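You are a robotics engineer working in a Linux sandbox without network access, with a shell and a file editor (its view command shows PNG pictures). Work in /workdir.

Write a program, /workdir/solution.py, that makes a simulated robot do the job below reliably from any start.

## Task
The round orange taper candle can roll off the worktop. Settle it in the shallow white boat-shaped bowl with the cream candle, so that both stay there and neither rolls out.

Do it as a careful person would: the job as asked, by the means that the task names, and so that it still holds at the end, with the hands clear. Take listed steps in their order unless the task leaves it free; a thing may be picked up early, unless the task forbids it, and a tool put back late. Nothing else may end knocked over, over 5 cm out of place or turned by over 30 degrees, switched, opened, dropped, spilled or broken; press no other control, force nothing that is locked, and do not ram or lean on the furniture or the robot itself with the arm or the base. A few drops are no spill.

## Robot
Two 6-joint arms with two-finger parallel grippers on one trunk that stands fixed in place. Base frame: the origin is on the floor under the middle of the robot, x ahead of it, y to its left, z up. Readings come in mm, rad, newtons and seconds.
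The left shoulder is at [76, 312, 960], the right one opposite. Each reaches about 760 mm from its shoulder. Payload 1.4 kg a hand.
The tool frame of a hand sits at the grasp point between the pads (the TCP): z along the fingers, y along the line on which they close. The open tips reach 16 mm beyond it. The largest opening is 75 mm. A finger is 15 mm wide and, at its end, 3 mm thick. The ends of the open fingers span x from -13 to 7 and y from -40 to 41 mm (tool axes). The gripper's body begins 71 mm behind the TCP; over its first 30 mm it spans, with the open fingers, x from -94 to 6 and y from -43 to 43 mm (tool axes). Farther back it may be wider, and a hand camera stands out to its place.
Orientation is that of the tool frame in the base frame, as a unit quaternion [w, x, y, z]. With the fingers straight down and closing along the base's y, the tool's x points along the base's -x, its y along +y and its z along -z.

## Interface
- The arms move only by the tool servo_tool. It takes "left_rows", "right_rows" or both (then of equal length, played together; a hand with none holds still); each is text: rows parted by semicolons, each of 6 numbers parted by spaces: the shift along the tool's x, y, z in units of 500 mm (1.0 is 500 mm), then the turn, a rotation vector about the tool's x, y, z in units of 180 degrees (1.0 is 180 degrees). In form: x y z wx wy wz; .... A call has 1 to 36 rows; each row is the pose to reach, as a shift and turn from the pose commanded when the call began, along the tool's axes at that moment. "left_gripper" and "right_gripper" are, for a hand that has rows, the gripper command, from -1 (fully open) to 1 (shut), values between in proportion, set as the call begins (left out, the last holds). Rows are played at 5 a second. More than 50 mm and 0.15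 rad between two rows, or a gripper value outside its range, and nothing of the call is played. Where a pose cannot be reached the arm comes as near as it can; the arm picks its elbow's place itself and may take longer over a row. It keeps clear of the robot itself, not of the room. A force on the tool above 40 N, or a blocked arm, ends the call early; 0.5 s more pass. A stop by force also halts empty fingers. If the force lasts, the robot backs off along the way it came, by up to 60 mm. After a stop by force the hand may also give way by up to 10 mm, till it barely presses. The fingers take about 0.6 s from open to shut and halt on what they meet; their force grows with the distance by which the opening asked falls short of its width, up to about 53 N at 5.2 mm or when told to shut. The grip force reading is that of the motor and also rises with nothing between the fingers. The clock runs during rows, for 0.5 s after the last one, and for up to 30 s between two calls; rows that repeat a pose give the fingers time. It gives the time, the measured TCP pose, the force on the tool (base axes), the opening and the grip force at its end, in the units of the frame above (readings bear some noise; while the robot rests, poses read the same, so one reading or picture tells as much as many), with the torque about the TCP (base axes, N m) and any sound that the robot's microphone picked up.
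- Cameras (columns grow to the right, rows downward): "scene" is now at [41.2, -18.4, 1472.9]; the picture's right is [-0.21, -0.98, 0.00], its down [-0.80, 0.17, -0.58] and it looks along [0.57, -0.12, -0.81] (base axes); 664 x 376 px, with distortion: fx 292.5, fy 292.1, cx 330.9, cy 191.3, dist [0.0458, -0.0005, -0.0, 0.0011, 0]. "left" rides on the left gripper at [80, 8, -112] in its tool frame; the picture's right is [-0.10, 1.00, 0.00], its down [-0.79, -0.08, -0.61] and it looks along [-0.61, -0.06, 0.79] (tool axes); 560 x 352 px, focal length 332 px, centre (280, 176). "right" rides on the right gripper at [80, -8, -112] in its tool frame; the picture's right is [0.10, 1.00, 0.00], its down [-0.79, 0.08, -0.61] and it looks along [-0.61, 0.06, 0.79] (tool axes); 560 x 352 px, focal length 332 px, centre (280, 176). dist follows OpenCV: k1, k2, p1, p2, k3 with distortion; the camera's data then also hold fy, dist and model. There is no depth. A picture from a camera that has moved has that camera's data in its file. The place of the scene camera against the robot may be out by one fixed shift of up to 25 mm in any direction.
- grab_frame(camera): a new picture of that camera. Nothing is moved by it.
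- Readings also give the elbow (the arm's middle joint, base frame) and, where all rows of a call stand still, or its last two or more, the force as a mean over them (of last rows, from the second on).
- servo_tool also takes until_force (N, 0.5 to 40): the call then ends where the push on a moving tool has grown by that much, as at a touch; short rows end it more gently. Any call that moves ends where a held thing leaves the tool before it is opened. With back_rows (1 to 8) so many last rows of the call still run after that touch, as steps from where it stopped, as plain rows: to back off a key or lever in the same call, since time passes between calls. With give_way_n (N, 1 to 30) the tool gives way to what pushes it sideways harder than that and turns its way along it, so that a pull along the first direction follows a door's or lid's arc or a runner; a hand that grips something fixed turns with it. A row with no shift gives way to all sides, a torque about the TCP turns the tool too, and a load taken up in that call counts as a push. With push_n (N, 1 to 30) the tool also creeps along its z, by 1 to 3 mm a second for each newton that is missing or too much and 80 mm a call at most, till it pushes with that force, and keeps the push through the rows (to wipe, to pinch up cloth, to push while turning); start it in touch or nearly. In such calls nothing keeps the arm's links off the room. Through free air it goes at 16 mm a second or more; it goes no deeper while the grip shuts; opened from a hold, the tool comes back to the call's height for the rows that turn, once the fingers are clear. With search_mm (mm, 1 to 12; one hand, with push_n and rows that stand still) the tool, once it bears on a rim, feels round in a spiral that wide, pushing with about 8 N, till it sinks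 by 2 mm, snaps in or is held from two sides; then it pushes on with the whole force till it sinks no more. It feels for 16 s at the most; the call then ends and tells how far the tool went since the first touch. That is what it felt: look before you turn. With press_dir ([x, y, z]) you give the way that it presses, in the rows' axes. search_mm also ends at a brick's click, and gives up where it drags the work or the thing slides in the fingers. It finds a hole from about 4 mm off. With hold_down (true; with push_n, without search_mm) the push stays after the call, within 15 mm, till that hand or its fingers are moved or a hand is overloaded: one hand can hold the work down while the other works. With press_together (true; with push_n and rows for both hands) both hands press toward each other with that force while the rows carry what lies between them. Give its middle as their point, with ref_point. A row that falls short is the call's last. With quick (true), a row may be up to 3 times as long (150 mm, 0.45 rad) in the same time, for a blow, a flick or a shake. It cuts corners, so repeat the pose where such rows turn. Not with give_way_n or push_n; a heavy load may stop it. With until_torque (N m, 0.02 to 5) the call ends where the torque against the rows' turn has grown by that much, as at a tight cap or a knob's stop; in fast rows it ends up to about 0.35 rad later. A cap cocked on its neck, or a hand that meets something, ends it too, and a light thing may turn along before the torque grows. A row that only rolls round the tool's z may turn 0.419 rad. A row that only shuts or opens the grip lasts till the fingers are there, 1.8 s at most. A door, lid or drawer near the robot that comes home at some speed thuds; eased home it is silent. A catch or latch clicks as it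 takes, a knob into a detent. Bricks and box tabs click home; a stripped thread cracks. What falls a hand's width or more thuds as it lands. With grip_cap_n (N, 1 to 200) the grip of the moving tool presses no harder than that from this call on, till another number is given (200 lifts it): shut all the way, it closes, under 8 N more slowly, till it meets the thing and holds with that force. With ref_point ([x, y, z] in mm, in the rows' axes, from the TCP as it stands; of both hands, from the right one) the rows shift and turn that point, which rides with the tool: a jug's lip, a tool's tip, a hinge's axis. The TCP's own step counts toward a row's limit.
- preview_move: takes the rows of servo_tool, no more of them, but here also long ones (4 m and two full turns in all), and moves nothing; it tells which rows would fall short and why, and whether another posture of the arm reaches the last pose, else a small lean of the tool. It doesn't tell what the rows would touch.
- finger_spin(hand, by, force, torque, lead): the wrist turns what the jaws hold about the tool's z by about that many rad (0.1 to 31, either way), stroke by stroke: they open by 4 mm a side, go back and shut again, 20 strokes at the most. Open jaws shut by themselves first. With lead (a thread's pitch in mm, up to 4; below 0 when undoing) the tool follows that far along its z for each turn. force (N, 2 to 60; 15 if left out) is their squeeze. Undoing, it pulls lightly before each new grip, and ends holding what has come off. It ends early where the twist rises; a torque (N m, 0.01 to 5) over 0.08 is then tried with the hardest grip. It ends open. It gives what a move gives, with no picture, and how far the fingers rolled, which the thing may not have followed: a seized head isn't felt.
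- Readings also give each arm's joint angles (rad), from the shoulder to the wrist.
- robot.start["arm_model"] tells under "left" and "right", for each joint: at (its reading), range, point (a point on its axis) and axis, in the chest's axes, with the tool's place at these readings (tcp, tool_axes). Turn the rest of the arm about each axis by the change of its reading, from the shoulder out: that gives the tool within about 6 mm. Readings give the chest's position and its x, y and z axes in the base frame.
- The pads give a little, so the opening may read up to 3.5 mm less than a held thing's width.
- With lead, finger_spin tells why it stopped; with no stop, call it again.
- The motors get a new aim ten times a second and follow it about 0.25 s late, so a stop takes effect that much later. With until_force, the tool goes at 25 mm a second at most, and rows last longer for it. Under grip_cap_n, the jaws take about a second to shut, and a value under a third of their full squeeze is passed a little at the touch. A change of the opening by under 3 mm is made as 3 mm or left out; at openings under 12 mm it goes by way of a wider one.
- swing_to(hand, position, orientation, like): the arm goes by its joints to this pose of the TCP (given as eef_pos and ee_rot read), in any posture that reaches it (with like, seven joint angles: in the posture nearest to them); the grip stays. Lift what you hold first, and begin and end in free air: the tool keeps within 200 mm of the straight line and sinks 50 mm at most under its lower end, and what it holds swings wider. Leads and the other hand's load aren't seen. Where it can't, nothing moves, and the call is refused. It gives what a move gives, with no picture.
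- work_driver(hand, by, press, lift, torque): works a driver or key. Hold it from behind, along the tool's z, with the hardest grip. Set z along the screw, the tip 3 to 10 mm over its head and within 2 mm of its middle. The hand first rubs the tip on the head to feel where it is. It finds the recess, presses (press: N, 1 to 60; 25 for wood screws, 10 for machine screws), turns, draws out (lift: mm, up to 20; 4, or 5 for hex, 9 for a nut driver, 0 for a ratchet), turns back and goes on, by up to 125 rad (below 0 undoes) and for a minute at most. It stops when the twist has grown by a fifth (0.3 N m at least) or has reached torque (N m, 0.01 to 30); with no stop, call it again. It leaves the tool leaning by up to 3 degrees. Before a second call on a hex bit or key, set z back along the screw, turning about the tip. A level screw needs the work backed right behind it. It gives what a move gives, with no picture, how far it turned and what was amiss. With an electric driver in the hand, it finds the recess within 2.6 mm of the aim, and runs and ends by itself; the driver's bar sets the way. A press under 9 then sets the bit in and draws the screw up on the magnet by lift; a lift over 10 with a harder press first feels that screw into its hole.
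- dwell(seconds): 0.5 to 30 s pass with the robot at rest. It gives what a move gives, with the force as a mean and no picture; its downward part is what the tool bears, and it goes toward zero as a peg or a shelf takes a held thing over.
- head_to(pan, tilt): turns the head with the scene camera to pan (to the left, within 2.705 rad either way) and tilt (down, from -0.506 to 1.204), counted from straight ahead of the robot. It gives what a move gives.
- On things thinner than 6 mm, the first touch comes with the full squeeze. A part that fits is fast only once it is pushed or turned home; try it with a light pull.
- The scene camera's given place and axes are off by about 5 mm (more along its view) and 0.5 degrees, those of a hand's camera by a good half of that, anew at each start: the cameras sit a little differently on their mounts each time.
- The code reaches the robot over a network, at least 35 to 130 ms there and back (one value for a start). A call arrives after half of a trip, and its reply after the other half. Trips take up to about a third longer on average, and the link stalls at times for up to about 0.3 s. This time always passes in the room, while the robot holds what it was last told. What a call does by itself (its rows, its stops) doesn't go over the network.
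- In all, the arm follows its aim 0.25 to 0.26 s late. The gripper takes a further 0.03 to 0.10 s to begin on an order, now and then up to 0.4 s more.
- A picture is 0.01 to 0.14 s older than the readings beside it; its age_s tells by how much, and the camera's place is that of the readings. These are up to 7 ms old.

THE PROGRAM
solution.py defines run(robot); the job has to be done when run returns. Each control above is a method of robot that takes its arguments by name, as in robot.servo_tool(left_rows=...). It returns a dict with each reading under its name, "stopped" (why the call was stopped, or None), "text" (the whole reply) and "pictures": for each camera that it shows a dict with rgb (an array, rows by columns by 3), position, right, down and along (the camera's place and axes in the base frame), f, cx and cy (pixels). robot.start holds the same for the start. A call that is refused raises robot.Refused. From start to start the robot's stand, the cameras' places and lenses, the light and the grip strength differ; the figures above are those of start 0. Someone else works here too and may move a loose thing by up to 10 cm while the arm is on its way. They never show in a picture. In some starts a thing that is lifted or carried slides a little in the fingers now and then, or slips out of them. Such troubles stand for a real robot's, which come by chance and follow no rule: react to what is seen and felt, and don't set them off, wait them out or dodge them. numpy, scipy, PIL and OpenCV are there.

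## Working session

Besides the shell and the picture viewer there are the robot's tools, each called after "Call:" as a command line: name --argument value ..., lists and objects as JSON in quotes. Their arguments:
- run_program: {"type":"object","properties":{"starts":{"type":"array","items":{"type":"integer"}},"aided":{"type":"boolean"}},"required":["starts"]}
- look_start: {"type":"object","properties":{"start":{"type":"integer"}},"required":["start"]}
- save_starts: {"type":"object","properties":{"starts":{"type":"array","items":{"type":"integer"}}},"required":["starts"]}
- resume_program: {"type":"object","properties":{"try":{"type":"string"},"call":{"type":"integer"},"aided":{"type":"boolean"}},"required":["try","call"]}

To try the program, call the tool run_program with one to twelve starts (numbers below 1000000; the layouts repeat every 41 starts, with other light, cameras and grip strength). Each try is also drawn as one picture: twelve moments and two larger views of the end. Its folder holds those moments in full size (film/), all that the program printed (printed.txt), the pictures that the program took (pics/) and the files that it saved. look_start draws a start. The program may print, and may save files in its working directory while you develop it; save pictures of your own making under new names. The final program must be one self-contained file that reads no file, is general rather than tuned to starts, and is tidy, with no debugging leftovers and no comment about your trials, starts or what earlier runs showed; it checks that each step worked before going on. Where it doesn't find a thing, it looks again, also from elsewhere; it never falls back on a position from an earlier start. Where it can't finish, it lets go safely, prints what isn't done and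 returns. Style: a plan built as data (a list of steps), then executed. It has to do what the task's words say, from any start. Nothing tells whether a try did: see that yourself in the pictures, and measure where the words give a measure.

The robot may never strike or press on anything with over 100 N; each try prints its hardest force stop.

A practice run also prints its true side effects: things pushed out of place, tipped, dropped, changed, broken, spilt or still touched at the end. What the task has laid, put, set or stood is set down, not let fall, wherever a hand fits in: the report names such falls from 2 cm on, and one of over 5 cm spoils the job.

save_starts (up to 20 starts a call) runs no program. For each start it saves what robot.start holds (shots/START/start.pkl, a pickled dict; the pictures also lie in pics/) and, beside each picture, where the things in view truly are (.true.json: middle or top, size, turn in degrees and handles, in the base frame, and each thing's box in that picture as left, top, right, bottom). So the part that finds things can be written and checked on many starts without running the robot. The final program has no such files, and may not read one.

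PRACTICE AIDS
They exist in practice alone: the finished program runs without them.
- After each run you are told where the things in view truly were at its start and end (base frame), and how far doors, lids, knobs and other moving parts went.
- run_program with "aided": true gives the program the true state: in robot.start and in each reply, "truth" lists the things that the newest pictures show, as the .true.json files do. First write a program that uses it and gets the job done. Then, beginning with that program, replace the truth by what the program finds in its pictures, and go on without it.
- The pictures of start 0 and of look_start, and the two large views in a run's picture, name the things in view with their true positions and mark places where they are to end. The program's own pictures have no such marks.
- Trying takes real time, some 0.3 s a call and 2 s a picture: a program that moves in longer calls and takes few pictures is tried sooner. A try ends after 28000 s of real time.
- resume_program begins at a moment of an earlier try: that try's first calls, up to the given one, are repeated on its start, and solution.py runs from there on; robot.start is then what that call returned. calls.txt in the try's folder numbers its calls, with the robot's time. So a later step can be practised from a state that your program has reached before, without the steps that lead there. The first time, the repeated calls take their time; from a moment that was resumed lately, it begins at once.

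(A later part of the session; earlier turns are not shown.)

Call:
run_program --starts '[6,7,9,10,12,13,14,15,24,28,30,31]' --aided true

```text
start 6: the program ran to its end; ended at 141 s after 57 calls; force stops 0; side effects: none; picture: runs/010_start6/film.png
truly, at the start (base frame, mm): taper candle middle [425.0, 149.0, 929.0], turned -90.0 degrees; boat-shaped fruit bowl middle [585.0, -108.0, 967.0], turned -128.0 degrees; taper candle middle [534.0, -130.0, 986.0], turned -85.0 degrees; right oven door middle [355.0, -631.0, 823.0], turned to 0.0 degrees (shut 0.0, open 105.0)
truly, at the end (base frame, mm): taper candle middle [607.0, -115.0, 972.0], turned -32.0 degrees; boat-shaped fruit bowl middle [585.0, -108.0, 967.0], turned -128.0 degrees; taper candle middle [534.0, -130.0, 986.0], turned -85.0 degrees
truly, parts that move: right oven door turns from 0 (shut) to 105 (open) degrees: 0 at the start, 0 to 0 on the way, 0 at the end
,  1.6]), 'F', [-9.4, -3.5, 0.1], 'gap', 18.0) (0.0s)
    send (3, 'err', array([0.3, 0.1, 0.7]), 'F', [-8.4, -3.5, 0.9], 'gap', 17.8) (0.0s)
   #17 scene t=118 bo:45/0.91 ca:28/1.00 cr:39/0.97 wo:38/0.97 h [930.1] bowl [ 586.6 -108.2   51. ] cand [ 604.7 -113.3  984.1 -123.2    0.9] inbowl [   7.5  -17.3   54.1 -174.2    0.9] hold [ 26.9  -1.  -10.7   0.5 -38.7]  TRUE [605, -111, 979]-32/90 [585, -108, 967]-128/0 [534, -130, 986]-85/66
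   #18 right t=118 bo:17/0.88 ca:28/0.96 cr:22/0.91 wo!:0/0.00 h [930.1] bowl [ 586.7 -108.2   51. ] cand [ 605.2 -112.9  984.2 -122.9    0.2] inbowl [   8.   -17.4   54.1 -173.9    0.2] hold [ 26.8  -1.2 -10.    0.6 -37.9]  TRUE [605, -111, 979]-32/90 [585, -108, 967]-128/0 [534, -130, 986]-85/66
release right
open_up right
    set_fingers (('right', 32.0), 31.8, 0.0) (0.0s)
withdraw right
    send (3, 'err', array([ 1.9,  0.5, -4.8]), 'F', [2.3, 0.9, -2.3], 'gap', 31.8) (0.0s)
    send (3, 'err', array([0. , 0. , 1.3]), 'F', [6.2, 2.7, 1.9], 'gap', 31.8) (0.0s)
    send (3, 'err', array([-0.7, -0.4,  0.4]), 'F', [2.1, 0.6, 1.8], 'gap', 31.8) (0.0s)
    send (15, 'err', array([ 0.4, -0. ,  0.6]), 'F', [5.4, 2.6, 2.1], 'gap', 31.8) (0.0s)
stand_by right
    plan_route [28. 42. 54. 62. 64. 62. 57. 50. 42. 38. 41. 40. 42. 48. 57. 65.] (2.0s)
    send (16, 'err', array([-2.2,  2.2,  5.1]), 'F', [1.2, 0.2, 1.6], 'gap', 31.8) (0.0s)
survey
   #19 scene t=135 bo:60/0.98 ca:61/1.00 cr:47/0.89 wo:41/1.00 h [930.2] bowl [ 586.5 -107.4   50.9] cand [ 609.9 -114.2  976.3 -124.3   -0.1] inbowl [   9.5  -22.5   46.1 -175.2   -0.1]   TRUE [607, -115, 972]-32/93 [585, -108, 967]-128/0 [534, -130, 986]-85/66
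   #20 right t=135 bo:54/0.96 ca:59/0.97 cr:47/0.83 wo:21/1.00 h [930.3] bowl [ 587.8 -106.8   50.7] cand [ 607.8 -115.3  977.7 -122.    -2.1] inbowl [   6.1  -20.9   47.4 -172.7   -2.1]   TRUE [607, -115, 972]-32/93 [585, -108, 967]-128/0 [534, -130, 986]-85/66
stays_at_rest
   #21 scene t=140 bo:59/0.97 ca:58/1.00 cr:45/0.98 wo:40/1.00 h [930.3] bowl [ 587.8 -106.8   50.7] cand [ 608.  -115.3  977.8 -122.1   -2.1] inbowl [   6.2  -21.    47.5 -172.8   -2.1]   TRUE [607, -115, 972]-32/93 [585, -108, 967]-128/0 [534, -130, 986]-85/66
   #22 right t=140 bo:54/0.96 ca:59/1.00 cr:47/0.85 wo:21/1.00 h [930.6] bowl [ 588.  -106.8   50.5] cand [ 607.7 -115.4  978.2 -122.1   -2.1] inbowl [   5.9  -20.7   47.6 -172.6   -2.1]   TRUE [607, -115, 972]-32/93 [585, -108, 967]-128/0 [534, -130, 986]-85/66
Done: both candles lie at rest in the bowl.

start 7: the program ran to its end; ended at 133 s after 53 calls; force stops 0; side effects: none; picture: runs/010_start7/film.png
truly, at the start (base frame, mm): taper candle middle [475.0, 49.0, 929.0], turned -90.0 degrees; boat-shaped fruit bowl middle [635.0, -208.0, 967.0], turned -128.0 degrees; taper candle middle [584.0, -230.0, 986.0], turned -85.0 degrees; right oven door middle [405.0, -731.0, 823.0], turned to 0.0 degrees (shut 0.0, open 105.0)
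truly, at the end (base frame, mm): taper candle middle [658.0, -211.0, 972.0], turned -135.0 degrees; boat-shaped fruit bowl middle [635.0, -206.0, 967.0], turned -130.0 degrees; taper candle middle [583.0, -225.0, 986.0], turned -83.0 degrees
truly, parts that move: right oven door turns from 0 (shut) to 105 (open) degrees: 0 at the start, 0 to 0 on the way, 0 at the end
cr:52/0.88 wo:25/1.00 h [927.] bowl [ 628.3 -204.4   51.5] cand [ 661.2 -212.8  983.5 -124.6   -9.8] inbowl [  13.9  -31.    56.4 -176.1   -9.8] hold [ 32.3   0.7 -10.6  -0.2 -32.9]  TRUE [669, -214, 982]-46/99 [635, -206, 967]-130/0 [583, -226, 986]-87/66
   #16 right t=106 bo:19/0.58 ca:24/1.00 cr:17/0.94 wo!:0/0.00 h [927.2] bowl [ 629.3 -203.7   51.5] cand [ 661.9 -212.2  984.1 -124.8   -9.3] inbowl [  13.6  -30.7   57.  -176.3   -9.3] hold [ 30.9   0.5  -8.8   0.  -33.8]  TRUE [669, -214, 982]-46/99 [635, -206, 967]-130/0 [583, -226, 986]-87/66
release right
open_up right
    set_fingers (('right', 32.0), 31.7, 0.0) (0.0s)
withdraw right
    send (3, 'err', array([ 0.8,  1.3, -4.5]), 'F', [4.0, 0.9, 0.2], 'gap', 31.7) (0.0s)
    send (3, 'err', array([ 0. , -0.9, -5.5]), 'F', [4.0, -0.6, 0.4], 'gap', 31.7) (0.0s)
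    send (3, 'err', array([-0.5, -0.1, -2.4]), 'F', [1.4, 1.1, -1.9], 'gap', 31.7) (0.0s)
    send (3, 'err', array([-0.2,  0.9,  1.3]), 'F', [6.3, 0.7, 0.6], 'gap', 31.7) (0.0s)
    send (3, 'err', array([ 0.2, -1.2, -0.1]), 'F', [3.8, -0.1, 1.7], 'gap', 31.7) (0.0s)
    send (15, 'err', array([0.3, 0.5, 1.9]), 'F', [5.8, 0.4, 1.7], 'gap', 31.7) (0.0s)
stand_by right
    plan_route [23. 36. 52. 65. 65. 65. 64. 57. 50. 42. 43. 41. 43. 48. 56. 65.] (1.9s)
    send (16, 'err', array([-1.6,  2.7,  8.4]), 'F', [1.3, 0.4, 2.6], 'gap', 31.7) (0.0s)
survey
   #17 scene t=127 bo:63/0.95 ca:64/0.95 cr:43/0.88 wo:46/0.98 h [927.4] bowl [ 628.7 -202.9   51.2] cand [ 666.3 -212.2  962.6 -123.5   -6.6] inbowl [  16.4  -35.2   35.2 -174.6   -6.6]   TRUE [658, -211, 972]-135/96 [635, -206, 967]-130/0 [583, -225, 986]-83/65
   #18 right t=127 bo:51/0.96 ca:62/0.98 cr:48/0.77 wo:16/1.00 h [927.8] bowl [ 633.3 -203.9   50.4] cand [ 655.4 -211.1  973.6 -124.3   -6.1] inbowl [   8.6  -21.6   45.8 -174.7   -6.1]   TRUE [658, -211, 972]-135/96 [635, -206, 967]-130/0 [583, -225, 986]-83/65
stays_at_rest
   #19 scene t=132 bo:63/0.98 ca:64/0.95 cr:43/0.98 wo:46/0.98 h [927.9] bowl [ 633.3 -203.6   50.3] cand [ 655.8 -210.7  974.3 -124.3   -5.9] inbowl [   8.9  -21.9   46.4 -174.6   -5.9]   TRUE [658, -211, 972]-135/96 [635, -206, 967]-130/0 [583, -225, 986]-83/65
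   #20 right t=132 bo:51/0.96 ca:62/1.00 cr:48/0.75 wo:16/1.00 h [928.2] bowl [ 633.5 -203.5   50. ] cand [ 654.6 -211.2  974.8 -124.4   -6. ] inbowl [   7.6  -21.1   46.6 -174.4   -6. ]   TRUE [658, -211, 972]-135/96 [635, -206, 967]-130/0 [583, -225, 986]-83/65
Done: both candles lie at rest in the bowl.

start 9: the program ran to its end; ended at 141 s after 49 calls; force stops 0; side effects: none; picture: runs/010_start9/film.png
truly, at the start (base frame, mm): taper candle middle [425.0, 149.0, 929.0], turned -90.0 degrees; boat-shaped fruit bowl middle [585.0, -108.0, 967.0], turned -128.0 degrees; taper candle middle [534.0, -130.0, 986.0], turned -85.0 degrees; right oven door middle [355.0, -631.0, 823.0], turned to 0.0 degrees (shut 0.0, open 105.0); potted fern middle [679.0, 129.0, 1096.0], turned -90.0 degrees
truly, at the end (base frame, mm): taper candle middle [606.0, -116.0, 972.0], turned -38.0 degrees; boat-shaped fruit bowl middle [585.0, -105.0, 967.0], turned -130.0 degrees; taper candle middle [533.0, -126.0, 986.0], turned -87.0 degrees; potted fern middle [680.0, 129.0, 1096.0], turned -90.0 degrees
truly, parts that move: right oven door turns from 0 (shut) to 105 (open) degrees: 0 at the start, 0 to 0 on the way, 0 at the end
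0.3, -1.4, 7.3], 'gap', 17.7) (0.0s)
    send (3, 'err', array([-0.2, -0.8,  3.3]), 'F', [-3.8, -3.2, 5.4], 'gap', 17.7) (0.0s)
    send (3, 'err', array([ 0.2, -0.4,  2.8]), 'F', [-10.6, -4.3, 2.7], 'gap', 17.7) (0.0s)
    send (3, 'err', array([-0.4, -0.1,  1.7]), 'F', [-4.0, -2.4, 6.5], 'gap', 17.7) (0.0s)
   #17 scene t=118 bo:45/0.91 ca:36/0.97 cr:44/0.93 wo:34/1.00 h [931.] bowl [ 586.6 -111.4   51.2] cand [ 608.9 -122.4  985.  -127.6   -3.5] inbowl [   5.4  -24.3   54.  -178.8   -3.5] hold [ 33.2  -1.1 -20.4   1.  -40.9]  TRUE [611, -116, 977]-40/95 [585, -105, 967]-130/0 [533, -126, 986]-87/66
   #18 right t=118 bo:19/0.95 ca:25/1.00 cr:18/0.89 wo!:0/0.00 h [930.9] bowl [ 587.2 -111.    51.2] cand [ 608.7 -122.5  984.4 -126.9   -4.8] inbowl [   4.6  -24.    53.5 -178.1   -4.8] hold [ 33.6  -1.  -19.8   0.8 -39.6]  TRUE [611, -116, 977]-40/95 [585, -105, 967]-130/0 [533, -126, 986]-87/66
release right
open_up right
    set_fingers (('right', 32.0), 31.7, 0.0) (0.0s)
withdraw right
    send (3, 'err', array([  6.9,   1.5, -16.6]), 'F', [0.1, -1.2, 0.1], 'gap', 31.7) (0.0s)
    send (15, 'err', array([  2.1,   3.3, -17.2]), 'F', [0.5, -0.5, -2.5], 'gap', 31.7) (0.0s)
stand_by right
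    plan_route [12. 28. 40. 50. 56. 55. 59. 65. 64. 65. 65. 65. 65. 65. 65. 65.] (2.0s)
    send (23, 'err', array([-3. ,  0.6,  5.2]), 'F', [1.1, 0.7, 3.5], 'gap', 31.7) (0.0s)
survey
   #19 scene t=135 bo:65/0.94 ca:64/1.00 cr:45/0.87 wo:41/1.00 h [931.] bowl [ 587.8 -111.2   50.8] cand [ 604.2 -122.4  981.4 -126.9   -2.1] inbowl [   1.7  -19.8   50.4 -177.8   -2.1]   TRUE [606, -116, 972]-38/93 [585, -105, 967]-130/0 [533, -126, 986]-87/66
   #20 right t=135 bo:60/0.98 ca:59/1.00 cr:52/0.94 wo:31/1.00 h [930.8] bowl [ 588.3 -109.8   50.4] cand [ 605.2 -121.5  980.5 -126.9   -2.1] inbowl [   1.8  -20.5   49.6 -177.3   -2.1]   TRUE [606, -116, 972]-38/93 [585, -105, 967]-130/0 [533, -126, 986]-87/66
stays_at_rest
   #21 scene t=140 bo:69/0.97 ca:64/1.00 cr:46/0.91 wo:43/1.00 h [930.8] bowl [ 588.2 -109.7   50.3] cand [ 605.2 -121.4  980.5 -127.    -2. ] inbowl [   1.9  -20.4   49.6 -177.3   -2. ]   TRUE [606, -116, 972]-38/93 [585, -105, 967]-130/0 [533, -126, 986]-87/66
   #22 right t=140 bo:60/0.98 ca:57/1.00 cr:52/0.96 wo:30/1.00 h [931.2] bowl [ 588.4 -109.6   50. ] cand [ 605.7 -121.3  980.5 -126.8   -2.2] inbowl [   2.1  -20.8   49.3 -176.8   -2.2]   TRUE [606, -116, 972]-38/93 [585, -105, 967]-130/0 [533, -126, 986]-87/66
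Done: both candles lie at rest in the bowl.

start 10: the program ran to its end; ended at 138 s after 53 calls; force stops 0; side effects: none; picture: runs/010_start10/film.png
truly, at the start (base frame, mm): taper candle middle [475.0, 49.0, 929.0], turned -90.0 degrees; boat-shaped fruit bowl middle [635.0, -208.0, 967.0], turned -128.0 degrees; taper candle middle [584.0, -230.0, 986.0], turned -85.0 degrees; right oven door middle [405.0, -731.0, 823.0], turned to 0.0 degrees (shut 0.0, open 105.0)
truly, at the end (base frame, mm): taper candle middle [657.0, -214.0, 971.0], turned -71.0 degrees; boat-shaped fruit bowl middle [636.0, -206.0, 967.0], turned -130.0 degrees; taper candle middle [583.0, -225.0, 986.0], turned -84.0 degrees
truly, parts that move: right oven door turns from 0 (shut) to 105 (open) degrees: 0 at the start, 0 to 0 on the way, 0 at the end
'F', [-10.5, -2.2, 2.5], 'gap', 17.7) (0.0s)
    send (3, 'err', array([-0.2, -0. ,  4.3]), 'F', [-4.4, -2.0, 6.7], 'gap', 17.7) (0.0s)
   #17 scene t=114 bo:39/0.92 ca!:12/1.00 cr:35/0.83 wo:25/1.00 h [927.6] bowl [ 629.7 -204.4   51.4] cand [ 658.3 -214.5  980.5 -124.3   -4. ] inbowl [  10.   -28.6   52.9 -175.8   -4. ] hold [ 35.1  -0.3 -14.    0.1 -39.5]  TRUE [665, -216, 979]-41/95 [636, -206, 967]-130/0 [584, -226, 986]-87/66
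   #18 right t=114 bo!:16/0.25 ca:25/1.00 cr:18/1.00 wo!:0/0.00 h [927.5] bowl [ 629.9 -204.    51.4] cand [ 658.5 -214.2  980.1 -123.6   -5. ] inbowl [   9.8  -28.7   52.6 -175.    -5. ] hold [ 34.5  -0.1 -13.8   0.1 -38.4]  TRUE [665, -216, 979]-41/95 [636, -206, 967]-130/0 [584, -226, 986]-87/66
release right
open_up right
    set_fingers (('right', 32.0), 31.6, 0.6) (0.0s)
withdraw right
    send (3, 'err', array([ 0.1, -0.1, -4.4]), 'F', [6.5, 1.2, 0.5], 'gap', 31.6) (0.0s)
    send (3, 'err', array([-0.3, -0.1, -2.3]), 'F', [3.0, 0.3, -1.8], 'gap', 31.6) (0.0s)
    send (3, 'err', array([-0.4, -0. ,  3.6]), 'F', [5.9, 0.5, -0.2], 'gap', 31.6) (0.0s)
    send (15, 'err', array([ 1.1,  1.5, -3.5]), 'F', [1.5, -1.3, -2.1], 'gap', 31.6) (0.0s)
stand_by right
    plan_route [20. 34. 53. 65. 65. 65. 64. 58. 51. 44. 42. 38. 40. 47. 58. 65.] (2.0s)
    send (17, 'err', array([-2.6,  3.3,  7.5]), 'F', [0.7, 1.6, 2.9], 'gap', 31.6) (0.0s)
survey
   #19 scene t=132 bo:62/0.97 ca:58/1.00 cr:45/0.89 wo:45/1.00 h [927.8] bowl [ 627.  -202.7   51. ] cand [ 667.  -215.5  958.6 -123.7   -3.8] inbowl [  15.2  -39.2   30.8 -174.8   -3.8]   TRUE [657, -214, 971]-71/93 [636, -206, 967]-130/0 [583, -225, 986]-84/65
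   #20 right t=132 bo:53/0.96 ca:62/1.00 cr:48/0.92 wo:16/1.00 h [928.] bowl [ 632.2 -204.4   50.1] cand [ 654.2 -214.4  971.4 -123.9   -4.1] inbowl [   6.5  -23.3   43.4 -174.    -4.1]   TRUE [657, -214, 971]-71/93 [636, -206, 967]-130/0 [583, -225, 986]-84/65
stays_at_rest
   #21 scene t=137 bo:63/0.94 ca:64/0.97 cr:45/0.89 wo:45/1.00 h [928.] bowl [ 632.4 -204.1   50. ] cand [ 654.6 -214.6  971.8 -124.    -3.9] inbowl [   6.2  -23.8   43.8 -174.    -3.9]   TRUE [657, -214, 971]-71/93 [636, -206, 967]-130/0 [583, -225, 986]-84/65
   #22 right t=137 bo:54/0.98 ca:62/1.00 cr:48/0.92 wo:16/1.00 h [928.2] bowl [ 632.7 -204.1   49.7] cand [ 653.6 -214.3  972.7 -124.1   -4. ] inbowl [   5.8  -22.6   44.5 -173.7   -4. ]   TRUE [657, -214, 971]-71/93 [636, -206, 967]-130/0 [583, -225, 986]-84/65
Done: both candles lie at rest in the bowl.

start 12: the program ran to its end; ended at 140 s after 49 calls; force stops 0; side effects: none; picture: runs/010_start12/film.png
truly, at the start (base frame, mm): taper candle middle [425.0, 149.0, 929.0], turned -90.0 degrees; boat-shaped fruit bowl middle [585.0, -108.0, 967.0], turned -128.0 degrees; taper candle middle [534.0, -130.0, 986.0], turned -85.0 degrees; right oven door middle [355.0, -631.0, 823.0], turned to 0.0 degrees (shut 0.0, open 105.0)
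truly, at the end (base frame, mm): taper candle middle [607.0, -116.0, 972.0], turned -32.0 degrees; boat-shaped fruit bowl middle [585.0, -107.0, 967.0], turned -129.0 degrees; taper candle middle [534.0, -129.0, 986.0], turned -85.0 degrees
truly, parts that move: right oven door turns from 0 (shut) to 105 (open) degrees: 0 at the start, 0 to 0 on the way, 0 at the end
 6. 6. 6. 6. 6. 6. 6. 5. 5. 5. 5. 5.] (2.4s)
    send (3, 'err', array([-0. ,  0.6,  2.1]), 'F', [-9.7, -4.5, 0.8], 'gap', 18.1) (0.0s)
    send (3, 'err', array([ 0. , -0.7,  3. ]), 'F', [-7.9, -3.8, 1.9], 'gap', 18.1) (0.0s)
    send (3, 'err', array([ 0.7, -0.3, -0.4]), 'F', [-10.5, -5.0, 1.8], 'gap', 18.0) (0.0s)
   #17 scene t=118 bo:40/0.93 ca:22/1.00 cr:41/1.00 wo:27/1.00 h [928.8] bowl [ 586.3 -102.    51.6] cand [ 606.9 -110.5  980.  -124.6    0.5] inbowl [   6.1  -21.3   51.2 -176.2    0.5] hold [ 29.4  -0.5 -11.3   0.7 -38.3]  TRUE [610, -118, 974]-38/93 [585, -107, 967]-129/0 [534, -129, 986]-85/66
   #18 right t=118 bo:17/0.82 ca:26/1.00 cr:17/0.94 wo!:0/0.00 h [928.8] bowl [ 586.5 -101.7   51.6] cand [ 607.9 -109.9  980.  -123.5   -1.9] inbowl [   6.9  -21.9   51.2 -175.    -1.9] hold [ 28.7  -0.6  -9.9   0.9 -35.7]  TRUE [610, -118, 974]-38/93 [585, -107, 967]-129/0 [534, -129, 986]-85/66
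release right
open_up right
    set_fingers (('right', 32.0), 31.9, 0.1) (0.0s)
withdraw right
    send (3, 'err', array([ 1.9,  2.2, -0.1]), 'F', [7.4, 1.9, 2.6], 'gap', 31.9) (0.0s)
    send (15, 'err', array([-0.2,  1.2, -9.2]), 'F', [1.5, 0.8, -1.2], 'gap', 31.9) (0.0s)
stand_by right
    plan_route [21. 40. 61. 65. 65. 65. 63. 59. 53. 46. 42. 42. 49. 62. 65. 65.] (2.1s)
    send (18, 'err', array([-4.6,  1.3,  7.1]), 'F', [1.3, 1.3, 1.5], 'gap', 31.9) (0.0s)
survey
   #19 scene t=134 bo:64/0.95 ca:60/1.00 cr:39/1.00 wo:39/1.00 h [929.] bowl [ 584.6 -100.9   51.5] cand [ 613.3 -110.9  969.6 -122.     0.2] inbowl [  10.1  -28.7   40.6 -173.5    0.2]   TRUE [607, -116, 972]-32/91 [585, -107, 967]-129/0 [534, -129, 986]-85/66
   #20 right t=134 bo:61/0.95 ca:64/1.00 cr:48/0.83 wo:21/0.81 h [928.9] bowl [ 587.3 -100.8   51.5] cand [ 607.5 -112.2  975.3 -119.8   -1.8] inbowl [   3.7  -22.8   46.5 -171.3   -1.8]   TRUE [607, -116, 972]-32/91 [585, -107, 967]-129/0 [534, -129, 986]-85/66
stays_at_rest
   #21 scene t=139 bo:64/0.95 ca:58/1.00 cr:37/0.95 wo:39/1.00 h [928.9] bowl [ 587.4 -100.9   51.4] cand [ 607.3 -112.9  975.5 -119.9   -1.8] inbowl [   3.1  -23.1   46.6 -171.3   -1.8]   TRUE [607, -116, 972]-32/91 [585, -107, 967]-129/0 [534, -129, 986]-85/66
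   #22 right t=139 bo:61/0.93 ca:64/1.00 cr:48/0.83 wo:21/0.86 h [929.] bowl [ 587.5 -101.    51.4] cand [ 606.8 -112.4  976.2 -120.    -1.7] inbowl [   3.1  -22.2   47.2 -171.4   -1.7]   TRUE [607, -116, 972]-32/91 [585, -107, 967]-129/0 [534, -129, 986]-85/66
Done: both candles lie at rest in the bowl.

start 13: the program ran to its end; ended at 125 s after 46 calls; force stops 0; side effects: none; picture: runs/010_start13/film.png
truly, at the start (base frame, mm): taper candle middle [475.0, 49.0, 929.0], turned -90.0 degrees; boat-shaped fruit bowl middle [635.0, -208.0, 967.0], turned -128.0 degrees; taper candle middle [584.0, -230.0, 986.0], turned -85.0 degrees; right oven door middle [405.0, -731.0, 823.0], turned to 0.0 degrees (shut 0.0, open 105.0)
truly, at the end (base frame, mm): taper candle middle [657.0, -217.0, 972.0], turned -35.0 degrees; boat-shaped fruit bowl middle [635.0, -208.0, 967.0], turned -128.0 degrees; taper candle middle [584.0, -230.0, 986.0], turned -85.0 degrees
truly, parts that move: right oven door turns from 0 (shut) to 105 (open) degrees: 0 at the start, 0 to 0 on the way, 0 at the end
), 'F', [-9.1, -1.3, -1.5], 'gap', 17.8) (0.0s)
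    send (3, 'err', array([-0.2, -0.7,  0.7]), 'F', [-3.6, -0.2, -0.3], 'gap', 17.8) (0.0s)
   #15 scene t=101 bo:39/0.95 ca!:13/1.00 cr:33/0.97 wo:25/1.00 h [926.9] bowl [ 636.1 -205.2   51.6] cand [ 663.7 -216.3  975.  -122.7   -3.6] inbowl [   8.5  -28.5   48.2 -174.4   -3.6] hold [ 32.3  -0.8 -14.6   0.9 -36.6]  TRUE [660, -218, 975]-36/93 [635, -208, 967]-128/0 [584, -230, 986]-85/66
   #16 right t=101 bo:17/0.88 ca:24/1.00 cr:18/1.00 wo!:0/0.00 h [927.] bowl [ 636.9 -205.2   51.5] cand [ 663.5 -215.6  975.5 -122.6   -3.6] inbowl [   8.4  -27.3   48.4 -174.1   -3.6] hold [ 32.2  -0.7 -14.3   0.9 -36.6]  TRUE [660, -219, 975]-36/93 [635, -208, 967]-128/0 [584, -230, 986]-85/66
release right
open_up right
    set_fingers (('right', 32.0), 31.8, 0.4) (0.0s)
withdraw right
    send (3, 'err', array([ 0.2,  0.4, -3.6]), 'F', [-4.0, 0.0, -2.4], 'gap', 31.8) (0.0s)
    send (3, 'err', array([ 1.3, -0.4, -1.8]), 'F', [4.2, 0.7, -0.4], 'gap', 31.8) (0.0s)
    send (3, 'err', array([ 0. ,  0. , -0.7]), 'F', [2.4, 0.6, -1.2], 'gap', 31.8) (0.0s)
    send (15, 'err', array([1.3, 1.4, 2.1]), 'F', [5.0, 1.3, 1.5], 'gap', 31.8) (0.0s)
stand_by right
    plan_route [24. 34. 45. 53. 60. 65. 65. 62. 52. 42. 45. 43. 44. 49. 56. 65.] (2.0s)
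    send (16, 'err', array([-2.3,  2.2,  6.2]), 'F', [3.8, 2.6, 3.8], 'gap', 31.8) (0.0s)
survey
   #17 scene t=119 bo:62/0.97 ca:61/1.00 cr:44/0.95 wo:46/1.00 h [927.] bowl [ 638.3 -204.7   51.5] cand [ 660.5 -217.8  971.6 -123.2   -2.6] inbowl [   3.6  -25.6   44.6 -174.6   -2.6]   TRUE [657, -217, 972]-35/93 [635, -208, 967]-128/0 [584, -230, 986]-85/66
   #18 right t=119 bo:51/0.98 ca:56/0.98 cr:48/0.79 wo:20/1.00 h [927.5] bowl [ 639.1 -205.3   51.4] cand [ 658.8 -217.6  973.9 -122.9   -2.7] inbowl [   2.7  -23.    46.4 -174.4   -2.7]   TRUE [657, -217, 972]-35/93 [635, -208, 967]-128/0 [584, -230, 986]-85/66
stays_at_rest
   #19 scene t=124 bo:61/0.95 ca:60/1.00 cr:44/0.95 wo:46/1.00 h [927.5] bowl [ 639.1 -205.3   51.4] cand [ 658.4 -218.2  974.  -123.    -2.7] inbowl [   1.9  -23.2   46.5 -174.4   -2.7]   TRUE [657, -217, 972]-35/93 [635, -208, 967]-128/0 [584, -230, 986]-85/66
   #20 right t=124 bo:51/0.98 ca:56/1.00 cr:49/0.78 wo:19/1.00 h [927.7] bowl [ 639.1 -205.3   51.2] cand [ 658.4 -217.5  974.6 -123.1   -2.7] inbowl [   2.6  -22.6   46.8 -174.3   -2.7]   TRUE [657, -217, 972]-35/93 [635, -208, 967]-128/0 [584, -230, 986]-85/66
Done: both candles lie at rest in the bowl.

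start 14: the program ran to its end; ended at 123 s after 49 calls; force stops 0; side effects: none; picture: runs/010_start14/film.png
truly, at the start (base frame, mm): taper candle middle [475.0, 99.0, 929.0], turned -90.0 degrees; boat-shaped fruit bowl middle [635.0, -158.0, 967.0], turned -128.0 degrees; taper candle middle [584.0, -180.0, 986.0], turned -85.0 degrees; right oven door middle [405.0, -681.0, 823.0], turned to 0.0 degrees (shut 0.0, open 105.0)
truly, at the end (base frame, mm): taper candle middle [655.0, -167.0, 972.0], turned -27.0 degrees; boat-shaped fruit bowl middle [635.0, -158.0, 967.0], turned -128.0 degrees; taper candle middle [584.0, -180.0, 986.0], turned -85.0 degrees
truly, parts that move: right oven door turns from 0 (shut) to 105 (open) degrees: 0 at the start, 0 to 0 on the way, 0 at the end; compact oven door turns from 0 (shut) to 105 (open) degrees: 0 at the start, 0 to 0 on the way, 0 at the end
), 'F', [-4.2, -1.0, -0.7], 'gap', 17.6) (0.0s)
    send (3, 'err', array([ 0.5, -0.8,  1.7]), 'F', [-7.5, -2.8, -1.4], 'gap', 17.6) (0.0s)
    send (3, 'err', array([-0.4, -0.1,  0.9]), 'F', [-5.5, -1.6, -0.9], 'gap', 17.6) (0.0s)
   #15 scene t=100 bo:37/0.89 ca:16/1.00 cr:28/1.00 wo:25/1.00 h [930.6] bowl [ 627.6 -156.9   51.8] cand [ 644.3 -159.9  988.6 -121.1    4.9] inbowl [   8.1  -15.    58.  -172.9    4.9] hold [ 25.4   0.3  -5.8  -0.4 -39.3]  TRUE [650, -160, 985]-21/85 [635, -158, 967]-128/0 [584, -180, 986]-85/66
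   #16 right t=100 bo:17/0.94 ca:27/1.00 cr:17/0.94 wo!:0/0.00 h [930.9] bowl [ 628.  -156.7   51.7] cand [ 643.1 -160.3  990.2 -121.     4.8] inbowl [   6.5  -14.1   59.3 -172.8    4.8] hold [ 25.7  -0.1  -7.3  -0.4 -39.2]  TRUE [650, -160, 985]-21/85 [635, -158, 967]-128/0 [584, -180, 986]-85/66
release right
open_up right
    set_fingers (('right', 32.0), 31.6, 0.2) (0.0s)
withdraw right
    send (3, 'err', array([ 0.8,  0.2, -4.8]), 'F', [5.7, 2.5, 2.0], 'gap', 31.6) (0.0s)
    send (3, 'err', array([-1.2, -0. , -0.3]), 'F', [3.9, 1.9, 0.3], 'gap', 31.6) (0.0s)
    send (15, 'err', array([3.5, 0.4, 3.5]), 'F', [7.3, 1.8, 2.0], 'gap', 31.6) (0.0s)
stand_by right
    plan_route [35. 48. 58. 62. 65. 65. 60. 52. 43. 38. 42. 40. 42. 49. 58. 65.] (2.0s)
    send (15, 'err', array([-2.3,  2. ,  4.2]), 'F', [2.0, 1.8, 3.5], 'gap', 31.6) (0.0s)
survey
   #17 scene t=117 bo:64/0.98 ca:64/1.00 cr:46/0.93 wo:45/1.00 h [930.8] bowl [ 629.5 -155.9   51.7] cand [ 641.  -162.2  985.6 -122.8    4.2] inbowl [   2.2  -13.    54.8 -174.5    4.2]   TRUE [655, -167, 972]-27/90 [635, -158, 967]-128/0 [584, -180, 986]-85/66
   #18 right t=117 bo:54/0.96 ca:61/0.98 cr:47/0.87 wo:16/1.00 h [930.7] bowl [ 628.2 -154.4   51.8] cand [ 645.  -164.7  980.4 -118.8    1.1] inbowl [   2.3  -19.5   49.7 -170.6    1.1]   TRUE [655, -167, 972]-27/90 [635, -158, 967]-128/0 [584, -180, 986]-85/66
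stays_at_rest
   #19 scene t=122 bo:64/0.98 ca:64/1.00 cr:46/0.93 wo:44/1.00 h [930.6] bowl [ 628.2 -154.4   51.8] cand [ 645.2 -164.4  980.  -118.9    1.1] inbowl [   2.7  -19.5   49.4 -170.7    1.1]   TRUE [655, -167, 972]-27/90 [635, -158, 967]-128/0 [584, -180, 986]-85/66
   #20 right t=122 bo:54/0.98 ca:61/0.98 cr:47/0.83 wo:16/1.00 h [930.8] bowl [ 628.1 -154.3   51.7] cand [ 645.1 -164.9  979.9 -118.5    0.7] inbowl [   2.2  -20.    49.1 -170.3    0.7]   TRUE [655, -167, 972]-27/90 [635, -158, 967]-128/0 [584, -180, 986]-85/66
Done: both candles lie at rest in the bowl.

start 15: the program ran to its end; ended at 127 s after 48 calls; force stops 0; side effects: none; picture: runs/010_start15/film.png
truly, at the start (base frame, mm): taper candle middle [475.0, 49.0, 929.0], turned -90.0 degrees; boat-shaped fruit bowl middle [635.0, -208.0, 967.0], turned -128.0 degrees; taper candle middle [584.0, -230.0, 986.0], turned -85.0 degrees; right oven door middle [405.0, -731.0, 823.0], turned to 0.0 degrees (shut 0.0, open 105.0)
truly, at the end (base frame, mm): taper candle middle [660.0, -210.0, 973.0], turned -46.0 degrees; boat-shaped fruit bowl middle [635.0, -208.0, 967.0], turned -128.0 degrees; taper candle middle [584.0, -230.0, 986.0], turned -85.0 degrees
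truly, parts that move: right oven door turns from 0 (shut) to 105 (open) degrees: 0 at the start, 0 to 0 on the way, 0 at the end
7]), 'F', [-10.8, -2.1, 0.2], 'gap', 17.9) (0.0s)
    send (3, 'err', array([-0.3,  0.8,  2.1]), 'F', [-9.5, -2.0, 1.5], 'gap', 17.9) (0.0s)
    send (3, 'err', array([0.2, 0. , 2.9]), 'F', [-4.1, -0.9, 3.8], 'gap', 17.9) (0.0s)
   #15 scene t=104 bo:45/0.87 ca:38/0.97 cr:38/0.95 wo:30/1.00 h [930.3] bowl [ 633.5 -209.1   51.7] cand [ 661.2 -214.3  983.  -122.5   -6.6] inbowl [  13.   -24.9   52.7 -174.2   -6.6] hold [ 27.   -0.   -4.8   0.5 -31.5]  TRUE [665, -212, 978]-41/98 [635, -208, 967]-128/0 [584, -230, 986]-85/66
   #16 right t=104 bo:18/0.78 ca:25/1.00 cr:20/0.75 wo!:0/0.00 h [930.7] bowl [ 633.7 -209.    51.6] cand [ 661.2 -214.5  984.1 -121.3   -8.3] inbowl [  12.8  -25.    53.3 -172.9   -8.3] hold [ 27.2  -0.3  -4.1   0.4 -29.5]  TRUE [665, -211, 978]-41/98 [635, -208, 967]-128/0 [584, -230, 986]-85/66
release right
open_up right
    set_fingers (('right', 32.0), 32.0, 0.0) (0.0s)
withdraw right
    send (3, 'err', array([ 1.2,  0.2, -3. ]), 'F', [2.3, 0.9, 0.5], 'gap', 32.0) (0.0s)
    send (3, 'err', array([ 1.1,  0.1, -3.6]), 'F', [7.1, 0.7, 0.4], 'gap', 32.0) (0.0s)
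    send (15, 'err', array([ 0.5,  1.4, -0.4]), 'F', [6.5, 1.5, 1.8], 'gap', 32.0) (0.0s)
stand_by right
    plan_route [25. 41. 56. 65. 64. 63. 59. 54. 49. 44. 42. 40. 43. 50. 59. 65.] (2.1s)
    send (15, 'err', array([-2.3,  1.9,  6. ]), 'F', [1.7, 0.0, 3.6], 'gap', 32.0) (0.0s)
survey
   #17 scene t=120 bo:64/0.97 ca:64/1.00 cr:38/0.87 wo:46/0.98 h [930.8] bowl [ 633.6 -208.5   51.6] cand [ 663.8 -214.9  973.4 -121.7   -7.8] inbowl [  13.8  -27.6   42.6 -173.3   -7.8]   TRUE [660, -210, 973]-46/98 [635, -208, 967]-128/0 [584, -230, 986]-85/66
   #18 right t=120 bo:51/0.98 ca:60/0.98 cr:48/0.79 wo:16/1.00 h [930.7] bowl [ 635.5 -209.    51.5] cand [ 660.  -213.5  977.3 -122.    -7.7] inbowl [  11.7  -22.    46.6 -173.5   -7.7]   TRUE [660, -210, 973]-46/98 [635, -208, 967]-128/0 [584, -230, 986]-85/66
stays_at_rest
   #19 scene t=125 bo:63/0.97 ca:64/1.00 cr:38/0.84 wo:46/0.98 h [930.7] bowl [ 635.6 -209.    51.5] cand [ 660.2 -213.7  977.4 -122.    -7.7] inbowl [  11.6  -22.2   46.7 -173.6   -7.7]   TRUE [660, -210, 973]-46/98 [635, -208, 967]-128/0 [584, -230, 986]-85/66
   #20 right t=125 bo:50/0.98 ca:60/0.98 cr:48/0.83 wo:16/1.00 h [930.8] bowl [ 635.5 -209.    51.4] cand [ 659.6 -213.5  977.8 -122.2   -7.6] inbowl [  11.5  -21.6   47.  -173.6   -7.6]   TRUE [660, -210, 973]-46/98 [635, -208, 967]-128/0 [584, -230, 986]-85/66
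Done: both candles lie at rest in the bowl.

start 24: the program ran to its end; ended at 218 s after 89 calls; force stops 0; side effects: none; picture: runs/010_start24/film.png
truly, at the start (base frame, mm): taper candle middle [525.0, 49.0, 929.0], turned -90.0 degrees; boat-shaped fruit bowl middle [685.0, -208.0, 967.0], turned -128.0 degrees; taper candle middle [634.0, -230.0, 986.0], turned -85.0 degrees
truly, at the end (base frame, mm): taper candle middle [712.0, -208.0, 973.0], turned -50.0 degrees; boat-shaped fruit bowl middle [685.0, -207.0, 967.0], turned -129.0 degrees; taper candle middle [634.0, -229.0, 986.0], turned -85.0 degrees
1, -1.3, -1.0], 'gap', 17.8) (0.0s)
    send (3, 'err', array([-0.2, -0.7, -0.4]), 'F', [-9.0, -0.7, -1.4], 'gap', 17.8) (0.0s)
    send (3, 'err', array([ 0.5, -2.2,  0.1]), 'F', [-2.9, -1.1, 1.8], 'gap', 17.8) (0.0s)
   #33 scene t=194 bo:40/0.88 ca:28/0.93 cr:20/0.90 wo:26/1.00 h [923.8] bowl [ 688.8 -205.7   51.8] cand [ 716.1 -207.6  978.4 -123.2   -7.8] inbowl [  15.4  -22.6   54.6 -175.    -7.8] hold [ 31.3   1.3 -15.4  -0.1 -40.5]  TRUE [714, -209, 981]-45/99 [685, -207, 967]-129/0 [634, -229, 986]-85/66
   #34 right t=194 bo:16/0.94 ca:25/1.00 cr:17/0.88 wo!:0/0.00 h [923.6] bowl [ 689.8 -205.2   51.8] cand [ 715.6 -207.   979.2 -122.5   -8.6] inbowl [  14.5  -21.4   55.6 -174.3   -8.6] hold [ 30.2   1.2 -14.3  -0.  -39.6]  TRUE [714, -209, 981]-45/99 [685, -207, 967]-129/0 [634, -229, 986]-85/66
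release right
open_up right
    set_fingers (('right', 32.0), 31.8, 0.1) (0.0s)
withdraw right
    send (3, 'err', array([-0.3,  0.5, -3.9]), 'F', [-2.5, -0.9, -1.7], 'gap', 31.8) (0.0s)
    send (3, 'err', array([ 1.2,  0.6, -0.9]), 'F', [1.6, -0.5, -1.2], 'gap', 31.8) (0.0s)
    send (15, 'err', array([-0.1,  1.4,  2.1]), 'F', [8.0, 0.7, 2.2], 'gap', 31.8) (0.0s)
stand_by right
    plan_route [19. 34. 47. 59. 65. 65. 65. 55. 43. 37. 44. 44. 47. 52. 58. 65.] (2.0s)
    send (17, 'err', array([-2.1,  2.5,  4. ]), 'F', [-3.4, -1.5, -7.0], 'gap', 31.8) (0.0s)
survey
   #35 scene t=211 bo:74/0.95 ca:64/0.95 cr:45/0.76 wo:49/0.94 h [923.6] bowl [ 690.3 -204.7   51.7] cand [ 714.5 -207.6  973.1 -123.9   -8.4] inbowl [  12.7  -20.7   49.4 -175.6   -8.4]   TRUE [712, -208, 973]-50/100 [685, -207, 967]-129/0 [634, -229, 986]-85/66
   #36 right t=211 bo:52/0.98 ca:63/1.00 cr:47/0.87 wo:16/1.00 h [924.] bowl [ 690.6 -204.3   51.5] cand [ 713.5 -208.3  973.8 -123.2   -9.7] inbowl [  11.2  -20.4   49.8 -174.7   -9.7]   TRUE [712, -208, 973]-50/100 [685, -207, 967]-129/0 [634, -229, 986]-85/66
stays_at_rest
   #37 scene t=217 bo:76/0.96 ca:64/0.94 cr:45/0.76 wo:49/0.94 h [924.] bowl [ 690.6 -204.3   51.5] cand [ 713.7 -207.8  973.8 -123.    -9.6] inbowl [  11.6  -20.3   49.8 -174.5   -9.6]   TRUE [712, -208, 973]-50/100 [685, -207, 967]-129/0 [634, -229, 986]-85/66
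   #38 right t=217 bo:50/0.98 ca:63/1.00 cr:47/0.87 wo:16/1.00 h [924.3] bowl [ 690.4 -204.1   51.2] cand [ 713.2 -208.3  974.1 -123.3   -9.7] inbowl [  11.   -20.4   49.7 -174.5   -9.7]   TRUE [712, -208, 973]-50/100 [685, -207, 967]-129/0 [634, -229, 986]-85/66
Done: both candles lie at rest in the bowl.

start 28: the program ran to its end; ended at 214 s after 77 calls; force stops 0; side effects: none; picture: runs/010_start28/film.png
truly, at the start (base frame, mm): taper candle middle [525.0, 99.0, 929.0], turned -90.0 degrees; boat-shaped fruit bowl middle [685.0, -158.0, 967.0], turned -128.0 degrees; taper candle middle [634.0, -180.0, 986.0], turned -85.0 degrees; right oven door middle [455.0, -681.0, 823.0], turned to 0.0 degrees (shut 0.0, open 105.0)
truly, at the end (base frame, mm): taper candle middle [711.0, -155.0, 974.0], turned -133.0 degrees; boat-shaped fruit bowl middle [685.0, -158.0, 967.0], turned -128.0 degrees; taper candle middle [634.0, -180.0, 986.0], turned -82.0 degrees
truly, parts that move: right oven door turns from 0 (shut) to 105 (open) degrees: 0 at the start, 0 to 0 on the way, 0 at the end
 [-0.9, 0.6, 0.1], 'gap', 17.7) (0.0s)
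    send (3, 'err', array([-0.3, -0.2, -0.1]), 'F', [-2.1, -1.1, -0.6], 'gap', 17.7) (0.0s)
   #29 scene t=189 bo:35/0.91 ca:16/1.00 cr!:10/1.00 wo:27/1.00 h [929.] bowl [ 685.8 -156.6   51.5] cand [ 714.5 -154.5  982.8 -117.    -9.7] inbowl [  19.6  -21.2   53.8 -168.5   -9.7] hold [ 32.5  -0.1 -11.7   0.1 -36.5]  TRUE [715, -154, 980]178/100 [685, -158, 967]-128/0 [634, -180, 986]-85/66
   #30 right t=189 bo:17/0.88 ca:25/1.00 cr:19/0.79 wo!:0/0.00 h [929.1] bowl [ 686.3 -156.2   51.5] cand [ 714.6 -154.2  983.6 -116.6   -9.8] inbowl [  19.2  -20.9   54.5 -168.1   -9.8] hold [ 32.5  -0.3 -10.8   0.2 -36.1]  TRUE [715, -154, 980]178/100 [685, -158, 967]-128/0 [634, -180, 986]-85/66
release right
open_up right
    set_fingers (('right', 32.0), 31.6, 0.1) (0.0s)
withdraw right
    send (3, 'err', array([-0.1, -1.1, -4.2]), 'F', [1.9, 0.4, -1.4], 'gap', 31.6) (0.0s)
    send (3, 'err', array([ 0.7,  0.1, -1.8]), 'F', [-0.2, 0.0, -2.9], 'gap', 31.8) (0.0s)
    send (3, 'err', array([-0.6,  0.9, -0.3]), 'F', [6.8, 1.7, 1.6], 'gap', 31.8) (0.0s)
    send (15, 'err', array([ 0.8, -0.8,  4.6]), 'F', [2.8, 0.7, -1.4], 'gap', 31.6) (0.0s)
stand_by right
    plan_route [22. 34. 46. 56. 65. 65. 65. 59. 52. 45. 44. 39. 42. 50. 62. 65.] (2.1s)
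    send (17, 'err', array([-1.6,  1.7,  5.6]), 'F', [2.6, 2.3, 3.6], 'gap', 31.6) (0.0s)
survey
   #31 scene t=208 bo:62/0.98 ca:64/0.95 cr:36/0.97 wo:37/1.00 h [929.] bowl [ 687.1 -155.8   51.4] cand [ 712.8 -155.8  977.1 -118.6  -10.1] inbowl [  16.   -20.1   48.1 -170.1  -10.1]   TRUE [711, -155, 974]-133/99 [685, -158, 967]-128/0 [634, -180, 986]-82/65
   #32 right t=208 bo:55/0.95 ca:64/1.00 cr:47/0.87 wo:18/0.89 h [929.2] bowl [ 687.5 -156.1   51.4] cand [ 711.9 -156.2  977.3 -119.3   -9.5] inbowl [  15.1  -19.1   48.2 -170.6   -9.5]   TRUE [711, -155, 974]-133/99 [685, -158, 967]-128/0 [634, -180, 986]-82/65
stays_at_rest
   #33 scene t=213 bo:62/0.94 ca:64/0.95 cr:38/0.97 wo:37/1.00 h [929.2] bowl [ 687.5 -155.9   51.4] cand [ 712.2 -155.9  977.5 -119.3   -9.5] inbowl [  15.4  -19.2   48.4 -170.7   -9.5]   TRUE [711, -155, 974]-133/99 [685, -158, 967]-128/0 [634, -180, 986]-82/65
   #34 right t=213 bo:54/0.93 ca:64/1.00 cr:47/0.81 wo:18/0.89 h [929.3] bowl [ 687.5 -156.1   51.3] cand [ 711.6 -156.3  977.7 -119.4   -9.4] inbowl [  15.   -18.9   48.4 -170.7   -9.4]   TRUE [711, -155, 974]-133/99 [685, -158, 967]-128/0 [634, -180, 986]-82/65
Done: both candles lie at rest in the bowl.

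start 30: the program ran to its end; ended at 138 s after 56 calls; force stops 0; side effects: none; picture: runs/010_start30/film.png
truly, at the start (base frame, mm): taper candle middle [525.0, 49.0, 929.0], turned -90.0 degrees; boat-shaped fruit bowl middle [685.0, -208.0, 967.0], turned -128.0 degrees; taper candle middle [634.0, -230.0, 986.0], turned -85.0 degrees
truly, at the end (base frame, mm): taper candle middle [708.0, -208.0, 972.0], turned -47.0 degrees; boat-shaped fruit bowl middle [685.0, -205.0, 967.0], turned -130.0 degrees; taper candle middle [633.0, -225.0, 986.0], turned -84.0 degrees
truly, parts that move: compact oven door turns from 0 (shut) to 105 (open) degrees: 0 at the start, 0 to 0 on the way, 0 at the end
, 'F', [3.9, -1.5, 3.2], 'gap', 17.8) (0.0s)
    send (3, 'err', array([ 0.2, -2.9,  4.5]), 'F', [-6.7, -3.6, 3.7], 'gap', 17.8) (0.0s)
   #19 scene t=114 bo:36/0.97 ca:16/1.00 cr:17/1.00 wo:24/1.00 h [925.] bowl [ 691.1 -205.4   51.5] cand [ 717.9 -210.7  981.1 -121.4   -6.2] inbowl [  12.6  -24.3   56.1 -172.9   -6.2] hold [ 32.8  -0.2 -17.7   0.3 -40.1]  TRUE [716, -211, 980]-43/96 [685, -205, 967]-130/0 [633, -225, 986]-87/66
   #20 right t=114 bo:17/0.76 ca:27/1.00 cr:20/0.90 wo!:0/0.00 h [925.] bowl [ 691.3 -205.    51.4] cand [ 718.1 -210.8  981.2 -121.3   -6.2] inbowl [  12.2  -24.5   56.3 -172.7   -6.2] hold [ 33.   -0.  -17.3   0.2 -40. ]  TRUE [716, -211, 980]-43/96 [685, -205, 967]-130/0 [633, -225, 986]-87/66
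release right
open_up right
    set_fingers (('right', 32.0), 31.8, 0.3) (0.0s)
withdraw right
    send (3, 'err', array([-0.9,  2.6, -2.7]), 'F', [-3.2, -0.9, -1.8], 'gap', 31.8) (0.0s)
    send (3, 'err', array([ 0.4, -0.9, -2. ]), 'F', [-1.4, -0.2, -0.9], 'gap', 31.8) (0.0s)
    send (3, 'err', array([ 0.3,  1.4, -1.4]), 'F', [6.5, 0.9, 2.2], 'gap', 31.8) (0.0s)
    send (15, 'err', array([ 1.6,  1.2, -1.2]), 'F', [7.4, 0.7, 1.6], 'gap', 31.8) (0.0s)
stand_by right
    plan_route [16. 26. 36. 46. 57. 65. 65. 65. 53. 42. 43. 39. 39. 44. 53. 65.] (2.0s)
    send (18, 'err', array([-3.4,  1.4,  6.3]), 'F', [1.9, 0.8, 3.0], 'gap', 31.8) (0.0s)
survey
   #21 scene t=132 bo:68/0.99 ca:64/0.98 cr:40/0.90 wo:49/0.98 h [925.1] bowl [ 689.6 -202.9   51.1] cand [ 718.  -207.   968.1 -121.4   -2.9] inbowl [  14.6  -24.7   43.  -172.5   -2.9]   TRUE [708, -208, 972]-47/94 [685, -205, 967]-130/0 [633, -225, 986]-84/65
   #22 right t=132 bo:54/0.93 ca:64/1.00 cr:47/0.85 wo:16/0.94 h [925.3] bowl [ 691.8 -202.7   50.1] cand [ 712.9 -208.   971.7 -120.4   -3.6] inbowl [   9.4  -19.6   46.4 -170.5   -3.6]   TRUE [708, -208, 972]-47/94 [685, -205, 967]-130/0 [633, -225, 986]-84/65
stays_at_rest
   #23 scene t=138 bo:69/1.00 ca:64/1.00 cr:39/0.97 wo:50/0.96 h [925.3] bowl [ 692.  -202.7   50. ] cand [ 714.  -207.   971.9 -120.6   -3.5] inbowl [  10.9  -19.7   46.6 -170.6   -3.5]   TRUE [708, -208, 972]-47/94 [685, -205, 967]-130/0 [633, -225, 986]-84/65
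   #24 right t=138 bo:54/0.94 ca:64/0.98 cr:46/0.76 wo:16/0.94 h [925.5] bowl [ 691.9 -202.6   49.7] cand [ 712.9 -208.   972.  -120.6   -3.5] inbowl [   9.4  -19.5   46.5 -170.3   -3.5]   TRUE [708, -208, 972]-47/94 [685, -205, 967]-130/0 [633, -225, 986]-84/65
Done: both candles lie at rest in the bowl.

start 31: the program ran to its end; ended at 300 s after 121 calls; force stops 0; side effects: none; picture: runs/010_start31/film.png
truly, at the start (base frame, mm): taper candle middle [525.0, 99.0, 929.0], turned -90.0 degrees; boat-shaped fruit bowl middle [685.0, -158.0, 967.0], turned -128.0 degrees; taper candle middle [634.0, -180.0, 986.0], turned -85.0 degrees; right oven door middle [455.0, -681.0, 823.0], turned to 0.0 degrees (shut 0.0, open 105.0)
truly, at the end (base frame, mm): taper candle middle [706.0, -179.0, 975.0], turned -33.0 degrees; boat-shaped fruit bowl middle [685.0, -159.0, 967.0], turned -127.0 degrees; taper candle middle [635.0, -182.0, 986.0], turned -84.0 degrees; compact oven door middle [455.0, -680.0, 1370.0], turned to 0.0 degrees (shut 0.0, open 105.0)
truly, parts that move: right oven door turns from 0 (shut) to 105 (open) degrees: 0 at the start, 0 to 0 on the way, 0 at the end; compact oven door turns from 0 (shut) to 105 (open) degrees: 0 at the start, 0 to 0 on the way, 0 at the end
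, 'F', [-4.3, 0.1, -0.1], 'gap', 18.1) (0.0s)
    send (3, 'err', array([-1. ,  4.6, -2. ]), 'F', [-0.8, 3.3, -0.3], 'gap', 18.1) (0.0s)
    send (3, 'err', array([-1. ,  3.1, -1.1]), 'F', [1.8, 3.8, -0.8], 'gap', 18.1) (0.0s)
    send (3, 'err', array([-1.2,  3.4,  0.3]), 'F', [6.8, 6.1, 1.6], 'gap', 18.1) (0.0s)
   #45 scene t=279 bo:26/0.88 ca!:11/0.00 cr!:0/0.00 wo:32/1.00 h [923.2] bowl [ 691.4 -152.9   51.5] cand [ 712.  -148.3  979.4 -118.7    0.2] inbowl [  16.4  -13.3   56.2 -170.1    0.2] hold [ 20.1   0.2  -7.2  -0.3 -41.8]  TRUE [698, -169, 978]-32/92 [685, -159, 967]-127/0 [635, -182, 986]-84/66
   #46 right t=279 bo:18/0.94 ca:29/1.00 cr:17/0.76 wo!:0/0.00 h [923.3] bowl [ 691.4 -153.2   51.4] cand [ 712.  -148.2  979.4 -118.6    0.2] inbowl [  16.8  -13.    56.1 -170.     0.2] hold [ 20.6   0.   -7.3  -0.2 -41.9]  TRUE [698, -169, 978]-32/92 [685, -159, 967]-127/0 [635, -182, 986]-84/66
release right
open_up right
    set_fingers (('right', 32.0), 31.9, 0.0) (0.0s)
withdraw right
    send (3, 'err', array([-1.5, -0.5, -7.4]), 'F', [0.7, 1.0, -1.3], 'gap', 31.9) (0.0s)
    send (15, 'err', array([ 0.6, -0.1, -1.3]), 'F', [3.9, 0.1, 0.5], 'gap', 31.9) (0.0s)
stand_by right
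    plan_route [21. 40. 56. 65. 65. 65. 64. 54. 45. 41. 47. 46. 49. 56. 65. 64.] (1.9s)
    send (17, 'err', array([-1.8,  3.9,  4.1]), 'F', [1.9, 2.4, 2.1], 'gap', 31.9) (0.0s)
survey
   #47 scene t=294 bo:64/0.97 ca:63/0.94 cr:49/0.98 wo:40/1.00 h [923.3] bowl [ 692.5 -151.9   51.6] cand [ 710.3 -176.7  973.5 -122.6    2. ] inbowl [  -8.3  -29.4   50.2 -174.2    2. ]   TRUE [706, -179, 975]-33/87 [685, -159, 967]-127/0 [635, -182, 986]-84/66
   #48 right t=294 bo:57/0.93 ca:64/1.00 cr:52/0.85 wo:20/0.90 h [923.3] bowl [ 692.7 -151.9   51.8] cand [ 710.8 -175.1  973.8 -124.2    3.6] inbowl [  -7.   -28.5   50.5 -176.     3.6]   TRUE [706, -179, 975]-33/87 [685, -159, 967]-127/0 [635, -182, 986]-84/66
stays_at_rest
   #49 scene t=299 bo:65/0.95 ca:63/0.95 cr:49/0.96 wo:40/1.00 h [923.3] bowl [ 692.8 -151.8   51.8] cand [ 710.8 -175.3  973.8 -124.4    3.6] inbowl [  -7.4  -28.7   50.5 -176.2    3.6]   TRUE [706, -179, 975]-33/87 [685, -159, 967]-127/0 [635, -182, 986]-84/66
   #50 right t=299 bo:59/0.95 ca:64/1.00 cr:52/0.87 wo:20/0.95 h [923.4] bowl [ 692.7 -151.7   51.7] cand [ 710.4 -175.1  974.1 -124.4    3.6] inbowl [  -7.4  -28.4   50.7 -176.1    3.6]   TRUE [706, -179, 975]-33/87 [685, -159, 967]-127/0 [635, -182, 986]-84/66
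Done: both candles lie at rest in the bowl.
```

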